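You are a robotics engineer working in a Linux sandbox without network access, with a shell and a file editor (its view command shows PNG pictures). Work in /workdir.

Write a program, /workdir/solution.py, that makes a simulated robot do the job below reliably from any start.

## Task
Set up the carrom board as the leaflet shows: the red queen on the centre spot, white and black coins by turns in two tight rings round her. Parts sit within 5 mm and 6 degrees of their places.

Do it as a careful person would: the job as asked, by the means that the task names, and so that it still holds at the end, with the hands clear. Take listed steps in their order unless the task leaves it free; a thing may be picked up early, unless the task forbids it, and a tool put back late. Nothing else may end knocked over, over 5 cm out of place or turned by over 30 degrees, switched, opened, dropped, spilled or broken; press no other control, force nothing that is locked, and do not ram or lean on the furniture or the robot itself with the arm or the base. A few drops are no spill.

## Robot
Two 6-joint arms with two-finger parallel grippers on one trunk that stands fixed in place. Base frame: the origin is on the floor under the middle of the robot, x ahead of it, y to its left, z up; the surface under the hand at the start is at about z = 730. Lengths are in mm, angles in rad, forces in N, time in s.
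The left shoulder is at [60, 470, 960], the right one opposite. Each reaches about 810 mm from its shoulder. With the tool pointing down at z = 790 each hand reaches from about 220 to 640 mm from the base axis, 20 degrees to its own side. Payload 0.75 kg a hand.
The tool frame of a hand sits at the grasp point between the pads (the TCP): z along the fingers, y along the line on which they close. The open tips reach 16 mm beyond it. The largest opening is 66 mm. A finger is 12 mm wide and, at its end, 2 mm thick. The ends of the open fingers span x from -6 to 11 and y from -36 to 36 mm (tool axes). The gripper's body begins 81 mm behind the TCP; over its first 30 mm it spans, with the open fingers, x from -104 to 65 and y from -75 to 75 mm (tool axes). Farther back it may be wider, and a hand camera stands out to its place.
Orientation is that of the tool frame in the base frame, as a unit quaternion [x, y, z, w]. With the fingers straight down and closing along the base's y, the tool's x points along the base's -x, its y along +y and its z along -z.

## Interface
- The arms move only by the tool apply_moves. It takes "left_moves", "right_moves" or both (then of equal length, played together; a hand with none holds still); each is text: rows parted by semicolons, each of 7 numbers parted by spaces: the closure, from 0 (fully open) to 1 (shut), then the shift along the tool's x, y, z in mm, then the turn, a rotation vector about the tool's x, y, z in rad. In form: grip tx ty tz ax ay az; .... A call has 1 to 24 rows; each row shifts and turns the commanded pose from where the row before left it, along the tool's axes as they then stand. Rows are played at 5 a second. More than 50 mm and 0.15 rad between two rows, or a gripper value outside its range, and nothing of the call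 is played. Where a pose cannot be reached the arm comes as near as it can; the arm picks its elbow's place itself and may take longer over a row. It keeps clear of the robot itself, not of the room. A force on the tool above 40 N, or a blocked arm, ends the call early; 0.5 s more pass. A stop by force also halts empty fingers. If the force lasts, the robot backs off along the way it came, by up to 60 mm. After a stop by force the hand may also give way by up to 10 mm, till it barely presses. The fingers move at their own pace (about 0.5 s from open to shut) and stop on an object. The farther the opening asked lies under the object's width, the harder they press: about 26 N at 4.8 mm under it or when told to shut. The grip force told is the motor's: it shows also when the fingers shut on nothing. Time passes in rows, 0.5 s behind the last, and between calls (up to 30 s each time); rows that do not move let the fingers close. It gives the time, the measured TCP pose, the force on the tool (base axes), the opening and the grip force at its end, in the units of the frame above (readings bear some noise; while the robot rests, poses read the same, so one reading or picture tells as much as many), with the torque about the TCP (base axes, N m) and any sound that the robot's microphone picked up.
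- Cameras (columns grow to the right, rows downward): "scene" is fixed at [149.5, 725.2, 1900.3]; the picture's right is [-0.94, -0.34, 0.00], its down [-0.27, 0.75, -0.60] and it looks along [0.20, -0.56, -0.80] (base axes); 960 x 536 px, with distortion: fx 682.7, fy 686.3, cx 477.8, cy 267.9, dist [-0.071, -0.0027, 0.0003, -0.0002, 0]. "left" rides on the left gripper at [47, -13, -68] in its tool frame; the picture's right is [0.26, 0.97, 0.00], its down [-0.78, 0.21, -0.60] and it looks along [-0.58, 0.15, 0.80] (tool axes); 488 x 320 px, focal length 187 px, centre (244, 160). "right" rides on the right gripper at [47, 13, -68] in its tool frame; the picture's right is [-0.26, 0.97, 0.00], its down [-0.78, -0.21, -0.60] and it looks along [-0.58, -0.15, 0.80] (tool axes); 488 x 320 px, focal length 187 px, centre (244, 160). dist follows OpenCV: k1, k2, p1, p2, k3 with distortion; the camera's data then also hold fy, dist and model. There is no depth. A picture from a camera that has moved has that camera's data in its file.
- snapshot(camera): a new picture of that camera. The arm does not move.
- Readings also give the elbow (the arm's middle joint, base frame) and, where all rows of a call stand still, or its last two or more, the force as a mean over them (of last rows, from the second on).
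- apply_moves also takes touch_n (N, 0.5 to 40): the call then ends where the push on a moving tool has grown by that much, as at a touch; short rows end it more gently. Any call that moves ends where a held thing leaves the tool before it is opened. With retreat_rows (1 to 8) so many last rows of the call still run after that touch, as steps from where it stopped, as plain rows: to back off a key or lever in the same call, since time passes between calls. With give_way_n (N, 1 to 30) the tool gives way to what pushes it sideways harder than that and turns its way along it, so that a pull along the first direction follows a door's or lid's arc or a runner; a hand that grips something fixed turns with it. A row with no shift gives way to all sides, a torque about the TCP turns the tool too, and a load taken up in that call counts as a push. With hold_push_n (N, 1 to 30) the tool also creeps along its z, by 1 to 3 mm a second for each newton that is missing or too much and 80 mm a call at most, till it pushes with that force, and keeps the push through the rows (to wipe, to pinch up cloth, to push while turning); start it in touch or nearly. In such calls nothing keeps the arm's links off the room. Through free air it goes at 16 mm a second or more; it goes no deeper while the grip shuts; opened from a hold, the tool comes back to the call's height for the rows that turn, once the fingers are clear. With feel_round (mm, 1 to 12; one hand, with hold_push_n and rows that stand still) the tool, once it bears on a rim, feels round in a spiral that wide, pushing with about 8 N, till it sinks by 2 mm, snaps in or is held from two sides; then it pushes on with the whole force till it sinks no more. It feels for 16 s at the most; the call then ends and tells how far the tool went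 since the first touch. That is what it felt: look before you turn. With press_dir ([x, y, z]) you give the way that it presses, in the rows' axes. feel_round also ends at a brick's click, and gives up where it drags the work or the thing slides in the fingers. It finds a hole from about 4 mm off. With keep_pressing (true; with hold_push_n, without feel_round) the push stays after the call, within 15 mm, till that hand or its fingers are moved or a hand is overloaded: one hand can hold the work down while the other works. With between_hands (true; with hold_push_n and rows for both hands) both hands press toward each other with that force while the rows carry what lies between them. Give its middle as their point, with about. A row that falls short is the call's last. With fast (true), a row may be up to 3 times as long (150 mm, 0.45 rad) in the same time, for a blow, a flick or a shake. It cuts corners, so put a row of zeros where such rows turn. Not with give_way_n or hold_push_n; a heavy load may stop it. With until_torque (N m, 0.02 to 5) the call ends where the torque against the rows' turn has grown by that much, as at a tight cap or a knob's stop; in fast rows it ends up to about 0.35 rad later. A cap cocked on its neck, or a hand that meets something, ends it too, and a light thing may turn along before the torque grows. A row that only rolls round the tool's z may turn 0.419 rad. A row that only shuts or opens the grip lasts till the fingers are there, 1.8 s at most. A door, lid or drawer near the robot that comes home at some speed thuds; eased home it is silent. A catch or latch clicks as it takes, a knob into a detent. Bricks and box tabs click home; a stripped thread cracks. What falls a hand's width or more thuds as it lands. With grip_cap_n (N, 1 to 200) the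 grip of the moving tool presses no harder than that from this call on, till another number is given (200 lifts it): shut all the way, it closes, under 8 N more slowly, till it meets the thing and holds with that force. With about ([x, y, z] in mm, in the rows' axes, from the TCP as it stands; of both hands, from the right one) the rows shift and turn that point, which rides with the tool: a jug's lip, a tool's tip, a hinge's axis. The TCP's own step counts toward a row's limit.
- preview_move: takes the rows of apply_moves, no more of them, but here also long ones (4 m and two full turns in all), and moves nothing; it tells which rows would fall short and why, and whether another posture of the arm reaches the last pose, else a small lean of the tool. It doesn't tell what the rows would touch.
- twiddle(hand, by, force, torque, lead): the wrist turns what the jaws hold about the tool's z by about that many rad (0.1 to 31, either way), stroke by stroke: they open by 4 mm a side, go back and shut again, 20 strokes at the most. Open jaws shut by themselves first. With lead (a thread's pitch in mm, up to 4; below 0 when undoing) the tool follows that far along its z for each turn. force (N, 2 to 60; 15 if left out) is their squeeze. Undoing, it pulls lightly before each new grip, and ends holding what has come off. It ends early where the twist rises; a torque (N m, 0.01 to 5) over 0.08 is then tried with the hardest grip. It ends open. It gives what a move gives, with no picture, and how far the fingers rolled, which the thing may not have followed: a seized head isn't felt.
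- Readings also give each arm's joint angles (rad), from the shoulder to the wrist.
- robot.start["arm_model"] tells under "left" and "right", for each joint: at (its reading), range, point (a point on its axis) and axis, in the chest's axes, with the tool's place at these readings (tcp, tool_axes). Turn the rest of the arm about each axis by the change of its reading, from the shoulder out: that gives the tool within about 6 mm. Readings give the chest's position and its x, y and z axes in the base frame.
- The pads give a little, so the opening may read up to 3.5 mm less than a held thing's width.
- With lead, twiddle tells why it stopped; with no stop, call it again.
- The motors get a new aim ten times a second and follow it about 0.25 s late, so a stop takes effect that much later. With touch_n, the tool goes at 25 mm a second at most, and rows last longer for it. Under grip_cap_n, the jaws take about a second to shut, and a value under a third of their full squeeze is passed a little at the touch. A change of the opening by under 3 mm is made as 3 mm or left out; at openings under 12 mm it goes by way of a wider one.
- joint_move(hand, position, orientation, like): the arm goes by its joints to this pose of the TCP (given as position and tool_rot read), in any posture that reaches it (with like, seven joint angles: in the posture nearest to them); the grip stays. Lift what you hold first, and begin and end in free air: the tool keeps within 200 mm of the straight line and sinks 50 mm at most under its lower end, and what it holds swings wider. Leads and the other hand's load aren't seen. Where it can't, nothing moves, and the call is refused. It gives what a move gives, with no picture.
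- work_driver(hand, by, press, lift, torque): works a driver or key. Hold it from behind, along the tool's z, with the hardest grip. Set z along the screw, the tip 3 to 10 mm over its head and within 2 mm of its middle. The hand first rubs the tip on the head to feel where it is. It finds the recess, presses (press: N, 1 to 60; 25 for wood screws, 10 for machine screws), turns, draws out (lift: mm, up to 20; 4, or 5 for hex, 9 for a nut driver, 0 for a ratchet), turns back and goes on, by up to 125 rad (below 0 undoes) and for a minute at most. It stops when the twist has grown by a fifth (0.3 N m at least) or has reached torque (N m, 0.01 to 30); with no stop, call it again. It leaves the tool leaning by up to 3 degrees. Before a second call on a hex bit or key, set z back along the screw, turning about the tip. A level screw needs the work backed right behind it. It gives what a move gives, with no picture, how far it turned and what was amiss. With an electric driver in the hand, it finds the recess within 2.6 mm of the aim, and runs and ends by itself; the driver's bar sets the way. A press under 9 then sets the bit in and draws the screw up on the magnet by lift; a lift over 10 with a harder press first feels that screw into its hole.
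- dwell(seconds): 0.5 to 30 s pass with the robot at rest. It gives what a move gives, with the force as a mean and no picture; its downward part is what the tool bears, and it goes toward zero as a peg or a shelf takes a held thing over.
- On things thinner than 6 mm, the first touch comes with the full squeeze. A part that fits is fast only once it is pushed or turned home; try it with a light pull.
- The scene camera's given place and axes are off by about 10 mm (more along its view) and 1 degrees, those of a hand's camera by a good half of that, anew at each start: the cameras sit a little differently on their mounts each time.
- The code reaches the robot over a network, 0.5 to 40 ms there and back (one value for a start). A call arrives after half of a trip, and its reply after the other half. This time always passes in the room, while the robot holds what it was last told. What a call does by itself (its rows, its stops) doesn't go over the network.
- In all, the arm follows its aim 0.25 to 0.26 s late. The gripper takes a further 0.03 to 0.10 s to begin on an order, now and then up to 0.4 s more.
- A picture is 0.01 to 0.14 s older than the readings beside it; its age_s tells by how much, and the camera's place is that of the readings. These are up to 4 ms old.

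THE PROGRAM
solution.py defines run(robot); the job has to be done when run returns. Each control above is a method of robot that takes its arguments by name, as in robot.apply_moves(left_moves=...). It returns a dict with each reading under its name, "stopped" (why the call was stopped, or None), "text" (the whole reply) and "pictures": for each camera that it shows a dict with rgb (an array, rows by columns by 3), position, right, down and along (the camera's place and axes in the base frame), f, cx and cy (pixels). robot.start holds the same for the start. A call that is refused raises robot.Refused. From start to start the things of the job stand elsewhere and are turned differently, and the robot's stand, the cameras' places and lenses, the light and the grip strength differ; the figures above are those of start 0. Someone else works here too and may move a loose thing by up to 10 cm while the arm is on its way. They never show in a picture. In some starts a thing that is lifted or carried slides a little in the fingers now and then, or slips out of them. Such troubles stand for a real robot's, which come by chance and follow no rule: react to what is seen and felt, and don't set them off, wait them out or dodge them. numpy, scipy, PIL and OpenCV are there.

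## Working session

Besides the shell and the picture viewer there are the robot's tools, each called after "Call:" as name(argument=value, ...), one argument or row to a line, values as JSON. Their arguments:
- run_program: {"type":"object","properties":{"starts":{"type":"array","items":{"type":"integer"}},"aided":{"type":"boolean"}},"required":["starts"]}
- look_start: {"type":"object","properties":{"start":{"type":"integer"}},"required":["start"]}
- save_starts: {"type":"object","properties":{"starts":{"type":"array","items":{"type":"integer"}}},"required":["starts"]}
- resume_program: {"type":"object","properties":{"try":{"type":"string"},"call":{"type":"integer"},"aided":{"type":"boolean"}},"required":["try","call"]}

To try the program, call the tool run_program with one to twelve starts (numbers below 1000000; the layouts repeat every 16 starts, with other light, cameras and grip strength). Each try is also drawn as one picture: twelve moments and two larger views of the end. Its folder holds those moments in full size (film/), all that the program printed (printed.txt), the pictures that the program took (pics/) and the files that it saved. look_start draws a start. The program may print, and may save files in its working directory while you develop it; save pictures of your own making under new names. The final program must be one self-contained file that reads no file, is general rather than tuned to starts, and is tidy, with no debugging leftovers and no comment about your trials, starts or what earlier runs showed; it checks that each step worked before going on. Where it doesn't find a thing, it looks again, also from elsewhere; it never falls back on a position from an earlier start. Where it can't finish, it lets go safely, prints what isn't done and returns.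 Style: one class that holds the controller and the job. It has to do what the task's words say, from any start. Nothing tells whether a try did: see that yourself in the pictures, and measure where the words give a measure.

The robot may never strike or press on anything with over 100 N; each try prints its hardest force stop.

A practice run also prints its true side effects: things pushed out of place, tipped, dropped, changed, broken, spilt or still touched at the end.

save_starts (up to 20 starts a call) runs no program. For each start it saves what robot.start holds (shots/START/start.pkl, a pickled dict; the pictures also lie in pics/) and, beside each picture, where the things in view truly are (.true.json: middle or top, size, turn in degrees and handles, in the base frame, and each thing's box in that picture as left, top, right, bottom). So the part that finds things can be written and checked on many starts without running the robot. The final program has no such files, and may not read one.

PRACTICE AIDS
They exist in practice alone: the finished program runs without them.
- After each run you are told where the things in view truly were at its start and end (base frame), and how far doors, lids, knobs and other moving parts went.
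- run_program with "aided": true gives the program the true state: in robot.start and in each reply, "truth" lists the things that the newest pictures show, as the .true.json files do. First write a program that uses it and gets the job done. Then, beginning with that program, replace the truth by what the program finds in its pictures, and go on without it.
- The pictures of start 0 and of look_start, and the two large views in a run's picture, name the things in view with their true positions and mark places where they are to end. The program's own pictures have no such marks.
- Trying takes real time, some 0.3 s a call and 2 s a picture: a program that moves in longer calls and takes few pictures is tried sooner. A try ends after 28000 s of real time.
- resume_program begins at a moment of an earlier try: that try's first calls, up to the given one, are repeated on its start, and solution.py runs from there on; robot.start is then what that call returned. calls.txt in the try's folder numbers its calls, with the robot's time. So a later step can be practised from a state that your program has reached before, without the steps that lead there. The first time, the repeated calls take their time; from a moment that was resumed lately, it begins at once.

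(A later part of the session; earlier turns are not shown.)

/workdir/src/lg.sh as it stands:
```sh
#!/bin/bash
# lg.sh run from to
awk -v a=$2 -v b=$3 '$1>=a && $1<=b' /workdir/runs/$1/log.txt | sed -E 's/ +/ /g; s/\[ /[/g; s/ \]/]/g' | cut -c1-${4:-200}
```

```bash
cd /workdir/src; echo 211; ./lg.sh 035_start211 622 634 160; echo 219; ./lg.sh 035_start219 462 468 260;  ./lg.sh 035_start219 612 700 170 | grep -v "look 1" 
```

```text
211
622 look 0 heel [-210.9 -341.1 22.9] [66. 20.9] corr [0. 0. 0.]
622 coin [-203.8 -329.5 -12.1] rel [13.5 -1.7 -35.] sup 0.81
623 drive r 5 goal [-207.7 -339.2 -1.1] err [4.1 0.8 2.] dq [8 123 -59 0 0 0] lag [1 1 -15 -15 3 14]
624 look 0 heel [-203.6 -338.4 0.9] [66.6 19.8] corr [0. 0. 0.]
624 coin [-204.1 -329.6 -12.2] rel [7.9 3.9 -13.1] sup 0.78
625 drive r 4 goal [-206.3 -335.2 -13.2] err [3.8 -0.6 1.4] dq [11 64 -24 0 0 0] lag [-1 3 -13 2 5 0]
626 look 0 heel [-202.6 -335.8 -11.8] [67.5 19.] corr [0. 0. 0.]
626 coin [-204. -329.8 -12.1] rel [5. 3.7 -0.3] sup 0.39
627 drive r 1 goal [-206. -334.8 -13.1] err [3.3 -0.8 1.2] dq [2 2 6 0 0 0] lag [1 6 9 4 6 -7]
628 look 0 heel [-202.8 -335.6 -11.9] [67.3 18.9] corr [0. 0. 0.]
628 coin [-204.2 -329.6 -12.2] rel [5. 3.6 -0.3] sup 0.72
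629 drive r 1 goal [-206.2 -334.6 -13.1] err [4. -1.1 1.7] dq [2 2 6 0 0 0] lag [3 9 11 -1 8 -2]
630 look 0 heel [-202.2 -335.7 -11.4] [67.2 19.] corr [0. 0. 0.]
630 coin [-203.5 -329.8 -11.7] rel [5. 3.5 -0.3] sup 0.69
631 drive r 1 goal [-205.5 -334.8 -12.7] err [1.1 -0.2 1.1] dq [2 2 5 0 0 0] lag [3 10 12 -10 9 -4]
632 look 0 heel [-204.4 -335.1 -11.6] [66.7 18.9] corr [0. 0. 0.]
632 coin [-204.5 -329.4 -11.8] rel [5.1 2.4 -0.2] sup 0.71
633 STOP the right arm: stopped in row 1 (right hand): the force on the tool passed its limit at 40 [-206.1 -334.7 -11.8]
633 RECOVER
219
462 drive r 4 goal [2.3 -48.9 0.] err [0.2 0.8 0.] dq [7 3 0 0 -16 0] lag [1 -6 -7 4 -3 -3]
463 look 1 heel [2.4 -47.8 0.4] [60. 19.1] corr [-0.1 0.4 0.4]
463 coin [16. -26.2 0.2] rel [25.5 -1. -0.3] sup 0.74
464 drive r 8 goal [-10.1 -69.4 30.4] err [-0.5 -1.6 -0.1] dq [-40 -66 0 0 168 0] lag [0 -44 -9 -1 1 4]
465 drive r 4 goal [-13.8 -20.8 90.] err [-1.3 0.8 1.6] dq [111 -98 -30 -90 0 193] lag [1 -43 -16 -6 4 10]
466 look 1 heel [-15.3 -19.9 91.1] [58.6 19.2] corr [-0.3 0.1 -0.5]
466 seen w-13.9,27.0,0(1.0) r-0.6,0.6,0(0.9) w-31.2,53.5,0(0.9) w62.3,0.3,0(0.8) w30.9,53.1,-0(0.8) w32.2,-0.3,0(0.8) b1.1,52.5,-0(0.8) b46.3,27.4,-0(0.7) b45.7,-27.2,-0(0.7) b-47.1,26.4,-0(0.7) b-30.9,-0.2,-0(0.7) b16.0,-26.2,0(0.7)
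466 STATE w0.3 b0.7 b1.4 - w0.8 w0.5 w1.4 w1.5 r0.8 b0.7 b0.9 b0.3 b0.7 - - - - - - | loose bbwwww
466 SEARCH black 8 [16.1 26.5 0.1]
467 drive r 2 goal [1.7 6. 110.] err [-0. 0.6 -1.4] dq [33 69 -195 -48 114 118] lag [2 -7 -16 -5 7 11]
468 look 1 heel [1.6 6.6 108.9] [56.5 19.] corr [-0. 0. 0.3]
468 seen w30.7,53.3,0(1.0) w-14.1,27.1,0(1.0) w-31.2,53.7,0(0.9) w32.2,-0.4,0(0.9) r-0.7,0.2,0(0.8) b1.2,52.6,-0(0.8) w62.3,0.1,-0(0.7) b46.5,27.3,0(0.7) b-47.0,26.3,-0(0.6) b16.0,26.4,0(0.6) b16.0,-26.0,-0(0.5) b-30.9,-0.5,-0(0.5) b45.6,-27.1,0(0.4)
468 PICK left white [-156.9 365.4 -6.4] [-83.6 18.9] t 587.5 376
612 drive r 5 goal [-13.8 -20.8 90.] err [-0.1 -0.7 -1.2] dq [39 99 -424 -134 325 203] lag [4 -6 -16 -1 6 4]
613 seen w-13.9,27.2,0(1.0) w-61.1,-0.1,0(0.9) w-31.4,53.7,0(0.9) w32.2,-0.3,0(0.9) w62.4,0.1,0(0.9) w30.9,53.1,0(0.9) r-0.6,0.6,0(0.8) w-15.1,-26.0,0(0.8) b1.1,52.7,-0(0
613 STATE w0.3 b0.7 b1.3 b0.7 w0.8 w0.6 w1.4 w1.6 r0.9 b0.8 b0.7 b0.4 b0.6 w0.7 w0.5 w0.9 b1.4 - - | loose bw
613 PICK right black [-200.9 -407. -11.2] [51. 18.9] t 775.9 507
615 drive r 27 goal [-210.6 -419.1 18.8] err [1.3 -2.2 2.1] dq [-1086 -404 1087 592 -390 -1547] lag [4 4 4 25 -9 -20]
616 look 0 heel [-209.3 -421.3 20.9] [49.2 19.7] corr [0. 0. 0.]
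616 RECOVER
617 drive r 8 goal [-209.3 -421.3 42.] err [2.2 -0.1 1.3] dq [0 -98 38 0 0 0] lag [-3 -23 3 19 -2 -18]
618 drive r 7 goal [-228.9 -436.8 110.] err [-0.7 -0.9 0.6] dq [-86 -216 -82 -328 316 555] lag [-1 -22 -15 3 2 0]
619 look 0 heel [-229.6 -437.7 110.6] [35.2 18.8] corr [0. 0. 0.]
619 seen 
620 drive r 22 goal [-13.8 -20.8 90.] err [-1. -0.5 -1.2] dq [1172 729 -1037 -243 75 970] lag [3 -4 -17 -3 3 4]
621 seen w-13.9,27.1,0(1.0) r-0.5,0.6,0(1.0) w-31.3,53.6,0(0.9) w32.1,-0.3,0(0.8) w-61.3,-0.2,0(0.8) w62.3,0.1,0(0.8) b-47.0,26.4,-0(0.8) b46.4,27.4,-0(0.8) w-15.2,-26.0,
621 STATE w0.3 b0.7 b1.5 - w0.8 w0.5 w1.3 w1.5 r0.8 b0.8 b0.8 b0.3 b0.6 w0.7 w0.3 w0.9 b1.6 - - | loose w
621 SEARCH black 7 [16. 26.4 0.1]
622 drive r 2 goal [1.7 5.9 110.] err [-1.3 -0.1 -1.1] dq [35 61 -191 -46 110 110] lag [1 -4 -17 1 3 1]
623 seen w-31.5,53.7,0(1.0) w62.3,0.2,0(0.9) w-14.0,26.9,0(0.9) w30.8,53.1,-0(0.8) w32.1,-0.3,0(0.8) w-61.6,0.4,0(0.8) r-0.7,0.4,0(0.8) b1.0,52.7,-0(0.7) w-15.1,-26.0,-0(
624 drive r 3 goal [-70.1 37.1 110.] err [-0.9 0.4 -2.3] dq [107 -121 217 50 -80 -136] lag [2 -45 0 6 -7 -4]
625 seen w-13.7,26.7,-0(0.8) w-30.9,53.3,0(0.8) b1.4,52.4,-0(0.8) w-60.9,-0.5,0(0.8) w62.5,0.2,-0(0.7) w31.3,52.9,-0(0.7) w32.4,-0.5,-0(0.7) b16.4,26.0,-0(0.7) b-46.7,25.
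626 drive r 11 goal [-70. -260. 90.] err [-1.6 1.5 0.4] dq [-632 -300 578 179 -186 -507] lag [-6 -32 -1 5 -2 -8]
627 drive l 14 goal [56.6 201.7 109.9] err [-0.4 2. -1.8] dq [71 653 -1180 -107 284 507] lag [3 -5 -17 3 0 -1]
628 seen w30.8,52.3,-0(0.8) w-31.5,53.1,-0(0.7) b1.0,52.6,-0(0.6) b46.6,27.2,-0(0.5) b15.7,26.1,-0(0.5)
629 drive l 14 goal [-110. 350. 90.] err [2.2 0.3 3.4] dq [-68 -631 1167 108 -289 -508] lag [-4 -36 4 15 -6 -15]
630 drive r 4 goal [-71.9 -152. 110.] err [1.5 2. 0.8] dq [258 28 -125 -55 64 130] lag [0 -3 -15 -1 1 -5]
631 seen b-44.6,-26.7,-0(0.5)
632 drive r 6 goal [50.9 -166.1 110.] err [-1.2 -2.6 -2.7] dq [-63 295 -494 -139 122 402] lag [0 -5 -18 1 2 6]
633 seen w-15.3,-25.6,0(1.0) r-0.8,0.7,-0(1.0) w31.9,-0.0,0(1.0) w31.1,-54.1,-0(0.9) w62.1,0.4,0(0.9) b45.6,-26.9,0(0.7) b15.5,-25.7,-0(0.7)
634 drive r 10 goal [-70. -260. 90.] err [-1.4 0.2 -1.7] dq [-195 -321 621 192 -199 -538] lag [-5 -35 0 11 -6 -11]
635 drive l 7 goal [-70.1 222.9 110.] err [-1.5 0.2 -1.5] dq [188 283 -554 -156 201 433] lag [-1 -7 -15 1 10 0]
636 seen w-113.6,354.5,-8(0.9)
637 drive l 7 goal [-110. 350. 90.] err [0.3 0.4 -0.] dq [-187 -268 538 156 -193 -440] lag [-5 -41 2 13 -2 -15]
638 drive r 11 goal [-181.7 35.1 110.] err [-1.6 2.7 -0.4] dq [749 78 -214 -75 87 210] lag [-5 -5 -16 2 3 -8]
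639 seen w-30.8,53.5,0(0.7) b-46.8,26.2,-0(0.5) w-60.6,-0.5,-0(0.5) b-30.6,-0.4,-0(0.4)
640 drive r 7 goal [-183.1 -154.8 110.] err [-2.1 0.9 0.7] dq [-445 -303 448 121 -39 -459] lag [-8 -26 0 7 1 -14]
641 seen 
642 drive r 6 goal [-70. -260. 90.] err [0.1 -0.3 1.] dq [-316 225 -240 -38 -49 226] lag [-2 -1 -15 -4 -6 7]
643 drive l 5 goal [-182. 224.9 110.] err [0.7 -1.4 -1.3] dq [312 63 -182 -62 91 163] lag [0 -9 -13 -1 11 1]
644 look 0 heel [-181.3 223.5 108.7] [-86.5 19.1] corr [0. 0. 0.]
644 seen 
645 drive l 5 goal [-110. 350. 90.] err [2.8 -1.1 1.8] dq [-312 -62 178 61 -82 -164] lag [-5 -40 5 15 0 -18]
646 drive r 9 goal [-263.9 -84.2 110.] err [-0.5 -0.4 1.9] dq [618 -264 298 45 60 -297] lag [1 -21 0 5 -7 -6]
647 seen 
648 drive r 4 goal [-293.6 -50.9 55.] err [-0.5 -0.3 -0.4] dq [142 170 32 126 -194 -129] lag [-3 -4 1 11 -2 -14]
649 look 0 heel [-294.1 -51.2 54.6] [109.1 18.7] corr [0. 0. 0.]
649 seen 
649 PICK right black [-307.3 -23.1 -8.] [155.3 18.9] up t 834.1 545
650 drive r 14 goal [-270.5 -40. 37.] err [-0.7 0.1 -0.5] dq [-40 159 -182 -76 161 -675] lag [1 -29 -2 9 -13 -6]
651 coin [-295.3 -19.1 -8.] rel [31.5 -7.4 -44.2] sup 0.00
652 drive r 6 goal [-290.3 -21.4 24.] err [-0.4 -0. 1.4] dq [80 58 -44 -11 12 8] lag [2 0 0 4 -9 -7]
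653 look 0 heel [-290.6 -21.5 25.4] [154.7 18.3] corr [0. 0. 0.]
654 drive r 4 goal [-292.1 -20.6 3.] err [1.8 1.5 0.] dq [5 82 -37 0 0 0] lag [1 -3 -14 2 -1 1]
655 look 0 heel [-290.3 -19.1 3.] [155.2 18.5] corr [0. 0. 0.]
656 drive r 3 goal [-292.6 -20.4 -9.] err [-0.1 -0.6 0.9] dq [3 41 -14 0 0 0] lag [2 -1 -15 2 -1 1]
657 look 0 heel [-292.8 -21. -8.1] [155.3 18.8] corr [0. 0. 0.]
658 opening r 0.0 0.0 26.4
659 opening r 44.0 44.0 0.0
659 RECOVER
660 drive r 8 goal [-291.4 -18.5 42.] err [1. 0.4 -0.7] dq [0 -183 82 0 0 0] lag [-1 -31 0 2 -2 -4]
661 drive r 10 goal [-283.5 -42.2 110.] err [1.7 -0.2 0.3] dq [-49 -278 112 -39 2 861] lag [-2 -28 1 3 -5 -6]
662 seen 
663 drive r 11 goal [-13.8 -20.8 90.] err [-0.8 -0.8 -0.] dq [-270 571 -843 -219 106 759] lag [-5 -3 -16 5 5 1]
664 seen w-14.0,26.9,0(1.0) w-31.3,53.6,0(0.9) r-0.7,0.5,0(0.9) w32.1,-0.3,0(0.9) w30.9,53.3,0(0.9) w62.3,0.3,0(0.8) w-61.2,-0.1,0(0.8) b-47.1,26.1,-0(0.8) b46.4,27.4,-0(
664 STATE w0.2 b0.7 b1.4 b0.6 w0.7 w0.6 w1.4 w1.4 r0.9 b0.9 b1.1 b0.4 b0.7 w0.7 w0.4 w0.8 b1.5 - - | loose bw
664 PICK right black [-295.3 -19.1 -8.] [140.2 18.9] up t 853.5 558
665 drive r 23 goal [-264.2 -45.1 37.] err [1.5 0.1 0.2] dq [203 -315 804 355 -191 -1476] lag [4 -29 1 4 -6 -4]
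666 RECOVER
667 drive r 8 goal [-264.3 -46.9 42.] err [0.4 0.6 -0.5] dq [0 -22 9 0 0 0] lag [0 -30 1 8 -2 -7]
668 drive r 8 goal [-258.7 -71.2 110.] err [-0.3 -1.3 0.4] dq [-49 -251 50 -116 96 681] lag [-3 -25 0 8 -3 -8]
669 seen 
670 drive r 11 goal [-13.8 -20.8 90.] err [-0.6 -0.7 -1.4] dq [-154 590 -865 -221 99 783] lag [-3 -4 -17 2 -2 0]
671 seen w-14.1,27.1,0(1.0) w-61.4,0.2,0(0.9) r-0.7,0.6,0(0.9) w62.3,0.3,0(0.9) w-31.2,53.5,0(0.9) w-15.1,-26.1,0(0.8) w32.1,-0.3,0(0.8) w30.9,53.1,0(0.8) b46.3,27.4,-0(0
671 STATE w0.3 b0.8 b1.1 b0.6 w0.7 w0.5 w1.4 w1.4 r0.9 b0.8 b1.1 b0.5 b0.6 w0.6 w0.2 w0.8 b1.6 - - | loose w
671 SEARCH black 8 [-295.3 -19.1 -8.]
672 drive r 12 goal [-287.1 -42.8 110.] err [-1.7 -0.9 1.5] dq [279 -580 860 224 -109 -777] lag [0 -21 1 8 -2 -15]
673 seen 
674 STOP the right arm: a move fell short [-321.4 -30.2 80.9]
674 RECOVER
677 drive r 11 goal [-310.9 -52.9 110.] err [0.5 -0.5 -0.8] dq [784 -277 296 51 64 -318] lag [3 -5 -16 1 4 1]
678 seen 
679 drive r 13 goal [-13.8 -20.8 90.] err [0.9 -0.1 0.4] dq [-301 628 -923 -237 100 859] lag [-3 -3 -15 4 3 -1]
680 seen w-14.0,26.9,0(1.0) r-0.6,0.6,0(1.0) w-15.2,-26.1,0(0.8) w-31.5,53.9,0(0.8) w-61.5,0.1,0(0.8) w62.3,0.2,0(0.8) w32.2,-0.4,0(0.8) w31.0,53.1,0(0.8) b46.4,27.4,-0(0
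680 STATE w0.3 b0.7 b1.4 b0.7 w0.8 w0.9 w1.4 w1.4 r0.9 b0.8 b1.0 b0.6 b0.6 w0.6 w0.2 w0.8 b1.4 - - | loose w
680 SEARCH black 8 [-295.3 -19.1 -8.]
681 drive r 12 goal [-287.1 -42.8 110.] err [-2.4 2.3 -0.9] dq [278 -577 856 226 -102 -776] lag [-8 -30 2 1 9 -8]
682 seen 
683 STOP the right arm: a move fell short [-320.2 -26.2 78.8]
683 RECOVER
686 drive r 11 goal [-309.8 -49. 110.] err [0.7 2.2 1.8] dq [796 -268 284 46 61 -295] lag [-5 0 -12 4 8 -11]
687 seen 
688 drive r 12 goal [-13.8 -20.8 90.] err [0.4 0.9 0.] dq [-316 625 -907 -232 105 830] lag [-3 -4 -14 -3 6 4]
689 seen w-13.9,27.0,0(1.0) r-0.7,0.6,0(0.9) w-31.4,53.7,0(0.9) w-61.4,0.2,0(0.9) w32.2,-0.4,0(0.8) w-15.1,-26.1,-0(0.8) w62.4,0.2,0(0.8) b-47.0,26.2,-0(0.8) w30.9,53.1,0
689 STATE w0.3 b0.8 b1.4 b0.8 w0.8 w0.7 w1.4 w1.5 r0.9 b0.8 b1.0 b0.4 b0.6 w0.6 w0.2 w0.8 b1.5 - - | loose w
689 SEARCH black 8 [-295.3 -19.1 -8.]
690 drive r 11 goal [-287.1 -42.8 110.] err [2. 1. -1.3] dq [276 -576 855 219 -98 -772] lag [5 -33 0 0 5 2]
691 seen 
692 drive r 2 goal [-263.9 -84.2 110.] err [-2.1 0. -1.6] dq [-142 -55 64 4 0 -51] lag [-10 -30 0 3 8 -8]
693 seen 
694 drive r 4 goal [-305. -70.3 55.] err [2. 1.4 1.8] dq [111 124 92 142 -172 -222] lag [1 1 3 8 -7 -8]
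695 look 0 heel [-303. -68.8 56.8] [111.6 19.] corr [0. 0. 0.]
695 seen 
695 PICK right black [-303. -51.2 -8.] [152.1 18.9] up t 900.7 588
696 drive r 13 goal [-267.2 -70.2 37.] err [1.5 -0.1 -1.] dq [-84 155 -154 -75 113 -624] lag [0 -31 2 12 -3 -10]
697 RECOVER
698 drive r 8 goal [-266.8 -71.9 42.] err [-0.3 0.9 -0.] dq [0 -27 11 0 0 0] lag [-2 -31 1 4 1 -3]
699 drive r 9 goal [-261.1 -96.2 110.] err [-0.3 -1.2 0.7] dq [-70 -270 70 -55 71 818] lag [-2 -24 2 0 -5 6]
700 seen 
```

```bash
cd /workdir/src; grep -E "PICK|SEARCH|STOP" ../runs/035_start219/log.txt | awk '$1>700' | sed -E 's/ +/ /g' | cut -c1-110; ./lg.sh 035_start219 850 885 150 | grep -E "seen [bw]" | cut -c1-150 | tail -6;  cat p2.py
```

```text
702 SEARCH black 8 [-303. -51.2 -8. ]
705 STOP the right arm: a move fell short [-320.7 -54.1 82.4]
711 SEARCH black 8 [-303. -51.2 -8. ]
714 STOP the right arm: a move fell short [-321.9 -56. 79.4]
720 SEARCH black 8 [-303. -51.2 -8. ]
723 STOP the right arm: a move fell short [-322.2 -57.7 83.4]
729 SEARCH black 8 [-303. -51.2 -8. ]
732 STOP the right arm: a move fell short [-321.1 -56.3 79.3]
738 SEARCH black 8 [-303. -51.2 -8. ]
741 STOP the right arm: a move fell short [-320.5 -59.1 80.7]
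747 SEARCH black 8 [-303. -51.2 -8. ]
750 STOP the right arm: a move fell short [-321.4 -57.3 77.8]
756 SEARCH black 8 [-303. -51.2 -8. ]
759 STOP the right arm: a move fell short [-320.9 -59.7 79.3]
765 SEARCH black 8 [-303. -51.2 -8. ]
768 STOP the right arm: a move fell short [-320.8 -57. 82.2]
774 SEARCH black 8 [-303. -51.2 -8. ]
779 STOP the right arm: a move fell short [-317.6 -29.1 56.6]
786 SEARCH black 8 [-303. -51.2 -8. ]
789 STOP the right arm: a move fell short [-319.9 -56.8 82.5]
795 SEARCH black 8 [-303. -51.2 -8. ]
798 STOP the right arm: a move fell short [-320.8 -58.2 82.5]
804 SEARCH black 8 [-303. -51.2 -8. ]
807 STOP the right arm: a move fell short [-321.1 -57.5 82.2]
813 SEARCH black 7 [ 16.1 26.5 0.1]
848 PICK right black [-106. -401. -11.1] [ 33.1 18.9] t 1132.1 731
870 PICK left white [-110.7 355.6 -8.5] [-76.4 18.9] t 1157.6 750
885 PICK right white [-134.7 90.6 0.1] [ 76.7 18.9] t 1178.5 765
870 seen w-14.0,26.9,0(1.0) w-31.2,53.4,0(1.0) w32.3,-0.3,0(0.9) w30.9,53.1,0(0.9) r-0.7,0.4,0(0.8) w62.4,0.1,0(0.8) w-15.0,-26.2,0(0.8) b1.1,52.4,-0(
    # ---- Seeing the board and the fingers

    def picture(self, hand):
        """A new picture, as maps of the features that marks and coins show in."""
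        shot = self.robot.snapshot(camera=hand)["pictures"][hand]
        rgb = np.float32(shot["rgb"] * self.gains[hand])
        image = cv2.GaussianBlur(rgb, (0, 0), 0.7) + 4
        red, green, blue = cv2.split(image)
        ground = cv2.morphologyEx(image, cv2.MORPH_CLOSE, np.ones((7, 7), np.uint8))
        wood = cv2.erode(np.uint8((ground[..., 0] > 55) & (ground[..., 1] > 0.6 * ground[..., 0])), None)
        ink = (1 - image / ground) * wood[..., None]
        warmth = np.minimum(red - blue, 2.2 * (green - blue).clip(0) + 8)
        view = SimpleNamespace(
            hand=hand, image=image, focal=shot["f"], centre=np.array([shot["cx"], shot["cy"]]),
            camera=self.camera(hand), on_board=False, redness=(red - green) / (red + green + 20),
            warmth=warmth / max(np.percentile(warmth, 85), 30),
            black_ink=ink[..., 0], red_ink=1.5 * np.maximum(ink[..., 1] - ink[..., 0], 0),
            relief=np.log(cv2.GaussianBlur(rgb @ np.float32([0.4, 0.25, 0.35]), (0, 0), 0.5) + 14))
        view.clear = self.clear_of_fingers(view)
        return view

    def clear_of_fingers(self, view):
        """Mask of the pixels that neither the hand's own fingers hide nor a coin between them."""
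        hulls = [[(-6, 5.5, 1, 16.5), (-14, 14, 22, -30), (-20, 12, 34, -62)],
                 [(-14, 18, 30, -38), (-14, 20, 40, -62)]]
        if self.held[view.hand]:
            hulls.append([(-16, 14, -RADIUS, 8), (-16, 14, -RADIUS, 20)])
        mask = np.ones(view.image.shape[:2], np.uint8)
        for side in (-1, 1):
            for hull in hulls:
                corners = [(x, side * (self.width(view.hand) / 2 + y), z)
                           for back, front, thick, z in hull for x in (back, front) for y in (0, thick)]
                pixels = np.clip(project(view, self.mount(view.hand), corners), -3000, 3000)
                cv2.fillConvexPoly(mask, cv2.convexHull(np.int32(pixels.round())), 0)
        mask[[0, -1]] = mask[:, [0, -1]] = 0
        return np.float32(cv2.erode(mask, np.ones((5, 5), np.uint8)))

    @staticmethod
    def cross_sections(view, camera, points, normals, reach):
        """Short rows of pixels across a level curve: the pixels, their normals, the rows."""
        pixels = project(view, camera, points)
        along = project(view, camera, points + 0.3 * np.cross((0, 0, 1), normals)) - pixels
        across = along[:, ::-1] * (-1, 1) / (np.linalg.norm(along, axis=1, keepdims=True) + 1e-9)
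        offsets = np.arange(-reach - 1, reach + 1.01, 0.5)
        return across, pixels[:, None] + offsets[:, None] * across[:, None]

    @staticmethod
    def peaks(rows, values, least):
        """The best peak of each row, the middle being favoured: its pixel and whether it counts."""
        count = values.shape[1]
        favour = np.exp(-0.5 * np.linspace(-1, 1, count) ** 2)
        inner = values[:, 1:-1]
        is_peak = (inner >= values[:, :-2]) & (inner >= values[:, 2:])
        best = np.argmax(inner * is_peak * favour[1:-1], 1) + 1
        row = np.arange(len(values))
        before, top, after = (values[row, best + k] for k in (-1, 0, 1))
        fraction = np.clip(0.5 * (before - after) / np.minimum(before - 2 * top + after, -1e-6), -1, 1)
        pixels = rows[row, best] + fraction[:, None] * (rows[:, 1] - rows[:, 0])
        return pixels, is_peak[row, best - 1] & (top > least)

    def marks_in_view(self, view, camera):
        seen = sample(view.clear, project(view, camera, self.marks)) > 0.5
        at_coin_height = self.marks + (camera[:3, 3] - self.marks) * THICKNESS / camera[2, 3]
        for coin in self.coins:
            seen &= (distance(self.marks, coin.at) > RADIUS + 4) & (distance(at_coin_height, coin.at) > RADIUS + 1)
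        return seen

    def match_marks(self, view, camera, seen, reach):
        """Find these marks within reach of where they should be: their points, pixels and normals."""
        if not seen.any():
            return np.zeros((0, 3)), np.zeros((0, 2)), np.zeros((0, 2))
        points, kinds = self.marks[seen], self.mark_kinds[seen]
        across, rows = self.cross_sections(view, camera, points, self.mark_normals[seen], reach)
        normal = across[:, None]

        def smooth(image, shift=0.0):
            return sum(sample(image, rows + shift * normal + k * normal[..., ::-1] * (1, -1))
                       for k in (-1, 0, 1)) / 3

        edge = (smooth(view.redness, -1) - smooth(view.redness, 1)) * (smooth(view.redness, -2.5) > 0.3)
        values = np.choose(kinds[:, None], [smooth(view.black_ink), smooth(view.red_ink), edge])
        pixels, found = self.peaks(rows, values, 0.07)
        return points[found], pixels[found], across[found]

    def agreement(self, view):
        """The share of the marks that must show in a picture and do so where the state has them."""
        camera = self.camera(view.hand)
        due = self.marks_in_view(view, camera) & (np.linalg.norm(self.marks - camera[:3, 3], axis=1) < self.mark_sights)
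        if due.sum() < 12:
            return 0.0
        points, pixels, across = self.match_marks(view, camera, due, 2)
        return (np.abs(((project(view, camera, points) - pixels) * across).sum(1)) < 0.9).sum() / due.sum()

    def track_board(self, view, before, reaches, least, agreement):
        """Correct the state by the marks; if the picture does not bear the result out, go back to before."""
        def match(camera, reach):
            return self.match_marks(view, camera, self.marks_in_view(view, camera), reach)

        view.on_board = (self.fuse(view, lambda: self.camera(view.hand), match, reaches, least)
                         and self.agreement(view) > agreement)
        if not view.on_board:
            self.state, self.covariance = before
        view.camera = self.camera(view.hand)
        return view.on_board

    def look(self, hand):
        """A new picture, with the hand's pose corrected by the marks that it shows."""
        view, before = self.picture(hand), (self.state, self.covariance)
        if not self.track_board(view, before, (5, 3, 2), 40, 0.8):
            self.loosen(OFFSET[hand], 0.003)
            self.loosen(BASE, (0, 0, 0.005, 3, 3, 0))    # the board may have slid a little
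            self.track_board(view, before, (14, 9, 6, 4, 2, 2), 60, 0.65)
        return view

    @staticmethod
    def pairings(view, pixels):
        """Ways to pair red blobs with the board's dots, the likeliest first; -1 stands for no dot."""
        blobs, dots, scores = on_plane(view, pixels, 0.0) @ (1, 1j, 0), RED_DOTS @ (1, 1j, 0), Counter()
        for (blob, other_blob), (dot, other_dot) in product(combinations(blobs, 2), permutations(dots, 2)):
            ratio = (other_blob - blob) / (other_dot - dot)
            if abs(np.log(ratio)) < 0.6:
                centre = blob - ratio * dot
                gaps = np.abs(blobs[:, None] - centre - ratio * dots)
                pairing = tuple(np.where(gaps.min(1) < 22, gaps.argmin(1), -1))
                score = np.exp(-0.5 * (gaps.min(0) / 15) ** 2).sum() - abs(centre) / 400 - abs(np.log(ratio))
                scores[pairing] = max(scores[pairing], score)
        return [np.array(pairing) for pairing, _ in scores.most_common(8)]

    def find_board(self, view, least):
        """Find the board anywhere in a picture: roughly by at least so many red dots, then by all marks."""
        _, _, boxes, pixels = cv2.connectedComponentsWithStats(np.uint8(view.redness * view.clear > 0.3))
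        pixels = pixels[1:][boxes[1:, cv2.CC_STAT_AREA] >= 10]

        def match(camera, reach):
            gaps = distance(pixels[:, None], project(view, camera, RED_DOTS))
            dots = pairing if reach > 100 else np.where(gaps.min(1) < 22, gaps.argmin(1), -1)
            return (np.repeat(RED_DOTS[dots[dots >= 0]], 2, 0), np.repeat(pixels[dots >= 0], 2, 0),
                    np.tile(np.eye(2), ((dots >= 0).sum(), 1)))

        before = self.state, self.covariance
        for agreement, pairing in product((0.92, 0.8, 0.65), self.pairings(view, pixels)):
            if self.fuse(view, lambda: self.camera(view.hand), match, (400, 60, 16, 8), 2 * least, 1.0):
                self.covariance = before[1]    # the dots give only a start, as some are partly hidden
                if self.track_board(view, before, (10, 6, 4, 2, 2), 90, agreement):
                    self.balance(view)
                    return True
        return False

    def balance(self, view):
        """Even out the light and the camera's colour cast by the bare board beside the marks."""
        pixels = project(view, view.camera, self.marks + 8 * self.mark_normals)
        colours = sample(view.image, pixels)[sample(view.clear, pixels) > 0.5]
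        self.gains[view.hand] *= BOARD_COLOUR / np.median(colours, 0)

    def fingertip_edges(self, view, side):
        """The two edges that a fingertip shows against the board, for fuse."""
        corners = np.array([(5.0, side * (self.width(view.hand) / 2 + thick), 16.0) for thick in (2, 0)])
        origin = project(view, self.mount(view.hand), corners[1]) - (45, 40)
        red = view.image[..., 0]
        patch = sample(red, origin + np.stack(np.meshgrid(*[np.arange(0, 90, 0.25)] * 2), -1))
        dark = cv2.threshold(np.uint8(np.minimum(patch, 160)), 0, 1, cv2.THRESH_BINARY_INV | cv2.THRESH_OTSU)[1]
        dark = cv2.morphologyEx(dark, cv2.MORPH_OPEN, cv2.getStructuringElement(cv2.MORPH_ELLIPSE, (11, 11)))
        labels = cv2.connectedComponents(dark)[1]
        border = labels[:, 0 if side < 0 else -1]
        if not border.any():
            return []
        finger = np.uint8(labels == np.bincount(border[border > 0]).argmax())
        outline = max(cv2.findContours(finger, cv2.RETR_EXTERNAL, cv2.CHAIN_APPROX_NONE)[0], key=len)[:, 0]
        outline = origin + np.roll(outline, -np.argmax(outline @ (-0.6 * side, -0.8)), 0) / 4
        if len(outline) < 200:
            return []
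        front, end = sorted((outline[16:60], outline[-60:-16]), key=lambda edge: -side * edge[:, 0].mean())
        edges = []
        for corner, edge in zip(corners, (front, end[np.linalg.norm(end - outline[0], axis=1) < 12])):
            if len(edge) < 10:
                continue
            normal = np.linalg.svd(edge - edge.mean(0))[2][1]
            rows = edge[:, None] + np.arange(-3, 3.01, 0.5)[:, None] * normal
            edge = self.peaks(rows, np.abs(sample(red, rows + normal / 2) - sample(red, rows - normal / 2)), 0)[0]
            edges.append((corner, edge.mean(0), np.linalg.svd(edge - edge.mean(0))[2][1]))
        return edges

    def fit_mount(self, view, edges):
        """Find how the camera sits on the hand from the fingertips' edges."""
        found = [np.array(part) for part in zip(*edges)]
        return len(edges) >= 10 and self.fuse(view, lambda: self.mount(view.hand), lambda *_: found,
                                              (200, 20, 8, 4, 2.4), 9)

    # ---- Seeing coins

    @staticmethod
    def rings(view, at, radii, z=FACE):
        """Pixels of circles round a coin's axis, spoke by spoke."""
        return project(view, view.camera, at + SPOKES[:, None] * np.asarray(radii)[:, None] + (0, 0, z))

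    def face_points(self, view, at, reach):
        """Match the groove and rim of a coin's face: points, their pixels, which are found, which in view."""
        radii = RIM + np.arange(-reach - 0.3, reach + 0.31, 0.3)
        rows = [self.rings(view, at, radii + offset) for offset in (-4.8, -2.4, 0, 2.0)]
        dish, groove, rim, side = (sample(view.relief, row) for row in rows)
        clear = np.minimum(sample(view.clear, rows[1]), sample(view.clear, rows[3])) > 0.5
        ridge = 0.5 * (dish - groove) + (rim - groove) + np.minimum(rim - side, rim - groove + 0.05)
        grooved = np.minimum(rim - groove, dish - groove + 0.02) > 0.012
        pixels, found = self.peaks(rows[2], ridge * clear, 0.03)
        return at + RIM * SPOKES + (0, 0, FACE), pixels, found & grooved.any(1), clear[:, len(radii) // 2]

    def outline_points(self, view, at, reach):
        """The same for the outline against the wood, which is all that a dark coin shows from afar."""
        eye, rounding = view.camera[:3, 3], 1.5
        edge = at + (14.4 - rounding) * SPOKES
        slant = ((eye - edge) * SPOKES).sum(1, keepdims=True) / (eye[2] - at[2] - THICKNESS / 2)
        points = (edge + rounding * (SPOKES - slant * (0, 0, 1)) / np.hypot(1, slant)
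                  + np.where(slant > 0, rounding, THICKNESS - rounding) * (0, 0, 1))
        across, rows = self.cross_sections(view, view.camera, points, SPOKES, reach + 1.5)
        clear = sample(view.clear, rows) > 0.5
        rise = sample(view.warmth, rows + across[:, None]) - sample(view.warmth, rows - across[:, None])
        return points, *self.peaks(rows, rise * clear, 0.06), clear[:, clear.shape[1] // 2]

    def fit_coin(self, view, guess, slack):
        """The coin within about slack of guess, or None."""
        kind = self.colour(view, guess)
        if not kind:
            return None
        on_spot = kind == "red" and distance(guess, (0, 0)) < 35
        outlined = kind != "white" and not on_spot
        matchers = [self.face_points, self.outline_points][:1 + outlined]
        spokes = np.tile(SPOKES, (len(matchers), 1))
        height_sigma = 0.3 if self.floor_level(guess) == 0 else 3.5
        information, shift = np.diag(np.array([10.0, 10.0, height_sigma]) ** -2), np.zeros(3)
        pixels_per_mm = view.focal / np.linalg.norm(view.camera[:3, 3] - guess)
        for reach in (slack, 1.6, 1.2):
            points, pixels, found, visible = map(np.concatenate, zip(*(match(view, guess + shift, reach)
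                                                                       for match in matchers)))
            found &= visible
            if found.mean() < 0.2:
                return None
            across = self.cross_sections(view, view.camera, points, spokes, 0)[0][found]
            points, pixels, scale = points[found] - shift, pixels[found], reach / 3 * pixels_per_mm
            shift, _, errors = robust_fit(
                lambda x: ((project(view, view.camera, points + x) - pixels) * across).sum(1),
                shift, information, scale, 1.5 * scale)
        at, support = guess + shift, (np.abs(errors) < max(0.6, 0.55 * pixels_per_mm)).sum() / len(spokes)
        needed = (0.32 if outlined else 0.42) if self.stands_out(view, kind, at) else 0.68
        if support < max(0.18, needed * visible.mean()) or distance(at, POCKETS).min() < 22:
            return None
        coin = new_coin(kind, at, support)
        return None if on_spot and distance(at, (0, 0)) < 12 and not self.shows(view, coin) else coin

    def stands_out(self, view, kind, at):
        """Whether the rim differs from its surroundings as that of such a coin does."""
        pixels = self.rings(view, at, (12.3, 14.5, 17.5))
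        pixels = pixels[(sample(view.clear, pixels[:, :2]) > 0.5).all(1)]
        if len(pixels) < 8:
            return False
        if kind == "red":
            return np.percentile(sample(view.redness, pixels)[:, 0], 20) > 0.18
        if kind == "black":
            return np.percentile(sample(view.warmth, pixels) @ (-1, 0, 1), 70) > 0.3
        return np.median(sample(view.relief, pixels) @ (1, -1, 0)) > 0.06

    def shows(self, view, coin):
        """Whether a coin seems to lie where it should; the queen's groove tells her from the centre spot."""
        pixels = self.rings(view, coin.at, (RIM, RIM - 2.4))
        grooves = sample(view.relief, pixels)[(sample(view.clear, pixels) > 0.5).all(1)] @ (1, -1)
        return (self.colour(view, coin.at) == coin.kind and self.stands_out(view, coin.kind, coin.at)
                and (coin.kind != "red" or (grooves > 0.05).sum() > len(grooves) / 2))

    def colour(self, view, at, radii=(5, 7.5, 10, 12)):
        """The kind of coin that the colours at this place speak for, or None."""
        def colours(circles, z):
            pixels = self.rings(view, at, circles, z)
            return sample(view.image, pixels)[sample(view.clear, pixels) > 0.5]

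        inside = colours(radii, FACE)
        reds, greens, blues = colours((22, 30, 45, 70, 100), 0).T
        wood = (reds > 50) & (reds < 1.7 * greens) & (reds > 1.25 * blues)
        if len(inside) < 30 or wood.sum() < 12:
            return None
        (red, green, blue), reds, blues = np.median(inside, 0), reds[wood], blues[wood]
        if red > 1.7 * green and red > 50:
            return "red"
        if red < 0.66 * np.median(reds) and red - blue < 0.4 * np.median(reds - blues) and blue > 0.66 * red:
            return "black"
        if red > 0.45 * np.median(reds) and blue / red > np.percentile(blues / reds, 30):
            return "white"
        return None

    @staticmethod
    def floor_level(xy):
        """The height that a coin is likely to lie at."""
        out = off_centre(xy)
        return 0.0 if out < FRAME_INNER else FRAME_TOP if out < FRAME_OUTER else TRAY_FLOOR

    def find_coins(self, view, middle, span):
        """All coins that the picture shows within span of middle."""
        steps = np.arange(-span - 16, span + 16, 0.8)
        grid = at_height(np.stack(np.meshgrid(steps, steps), -1) + middle[:2], self.floor_level(middle) + FACE)
        pixels = project(view, view.camera, grid)
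        clear = cv2.erode(sample(view.clear, pixels), None)
        dx, dy = np.meshgrid(*[0.8 * np.arange(-23, 24)] * 2)
        radius = np.hypot(dx, dy) + 1e-6

        def ring(size, blur=0.6):
            weights = np.exp(-0.5 * ((radius - size) / blur) ** 2)
            return weights / weights.sum()

        visible, coins = np.maximum(cv2.filter2D(clear, -1, ring(RIM)), 0.6), []
        for image, rise in ((view.relief, 0.45 * ring(11.3) - 0.23 * ring(8.9) - 0.32 * ring(13.7)),
                            (view.warmth, 0.55 * ring(RADIUS, 1.2))):
            gy, gx = np.gradient(sample(image, pixels))
            weight = clear / (np.hypot(gx, gy) + 0.012)
            score = (cv2.filter2D(gx * weight, -1, rise * dx / radius)
                     + cv2.filter2D(gy * weight, -1, rise * dy / radius)) / visible
            for face in grid[(score > 0.13) & (score == cv2.dilate(score, np.ones((19, 19))))]:
                level = self.floor_level(face)
                guess = at_height(on_plane(view, project(view, view.camera, face), level + FACE), level)
                if guess[0] < FRAME_OUTER and distance(guess, middle) < span:
                    coins.append(self.fit_coin(view, guess, 2.0))
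        coins = sorted(filter(None, coins), key=lambda coin: -coin.support)
        return [coin for k, coin in enumerate(coins)
                if all(distance(coin.at, other.at) > 22 for other in coins[:k])]

    @staticmethod
    def oval_scores(image, clear):
        """For each pixel of a view from above, at 1 mm a pixel: how well edges outline a tilted coin round it."""
        gy, gx = np.gradient(np.log(cv2.medianBlur(image, 5) + 20), axis=(0, 1))
        edges = ((gx + 1j * gy) ** 2).sum(-1)
        edges *= cv2.erode(clear, None) / (np.abs(edges) + 0.03 ** 2)
        facing = [cv2.dilate(np.float32((edges * np.exp(-2j * np.pi * k / 16)).real.clip(0) ** 2), None)
                  for k in range(16)]
        rim, scores = np.exp(2j * np.pi * np.arange(32) / 32), np.zeros(edges.shape)
        for width in (6.0, 8.5, 11.0, 13.0, 15.0):
            for axis in np.exp(1j * np.pi * np.arange(12) / 12):
                points = axis * (15.5 * rim.real + 1j * width * rim.imag)
                normals = np.angle(axis * (width * rim.real + 15.5j * rim.imag)) * 16 / np.pi
                hits = np.array([np.roll(facing[round(normal) % 16], (-round(point.imag), -round(point.real)), (0, 1))
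                                 for point, normal in zip(points, normals)])
                quarters = np.roll(hits, 4, 0).reshape(4, 8, *scores.shape).mean(1)
                scores = np.maximum(scores, (quarters.mean(0) + quarters.min(0)) / 2)
        return scores

    def find_tilted(self, view, kind):
        """Coins below the camera that lean or stand on edge, the best first; their feet are clear of the frame."""
        steps, eye = np.arange(-120.0, 120.0), view.camera[:3, 3]
        grid = at_height(np.stack(np.meshgrid(steps, steps), -1) + eye[:2], 7.0)
        pixels = project(view, view.camera, grid)
        scores = self.oval_scores(sample(view.image, pixels), sample(view.clear, pixels))
        scores *= distance(grid, eye) < min(100.0, 0.75 * eye[2])
        coins = []
        for row, column in np.argwhere((scores > 0.6) & (scores == cv2.dilate(scores, np.ones((25, 25))))):
            inside = off_centre(grid[row, column]) < FRAME_MIDDLE
            middle = on_plane(view, pixels[row, column], 13.0 if inside else 1.0)
            out = off_centre(middle)
            foot = at_height(middle * (min(out, FRAME_INNER - 11) if inside else max(out, FRAME_OUTER + 11)) / out,
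                             0.0 if inside else TRAY_FLOOR)
            of_the_board = (distance(middle, POCKETS).min() < 15
                            or (kind == "red" and distance(middle, RED_DOTS).min() < 12))
            known = any(distance(coin.at, foot) < 13 for coin in self.coins if not coin.tilted)
            if self.colour(view, middle - (0, 0, FACE), (1.5, 3, 4.5)) == kind and not of_the_board and not known:
                coins.append(new_coin(kind, foot, scores[row, column], True))
        return sorted(coins, key=lambda coin: -coin.support)
```

```bash
cd /workdir/src; python3 pic.py 035_start219 f 466 616 619 647 649 657 673 693
```

```text
(no output)
```

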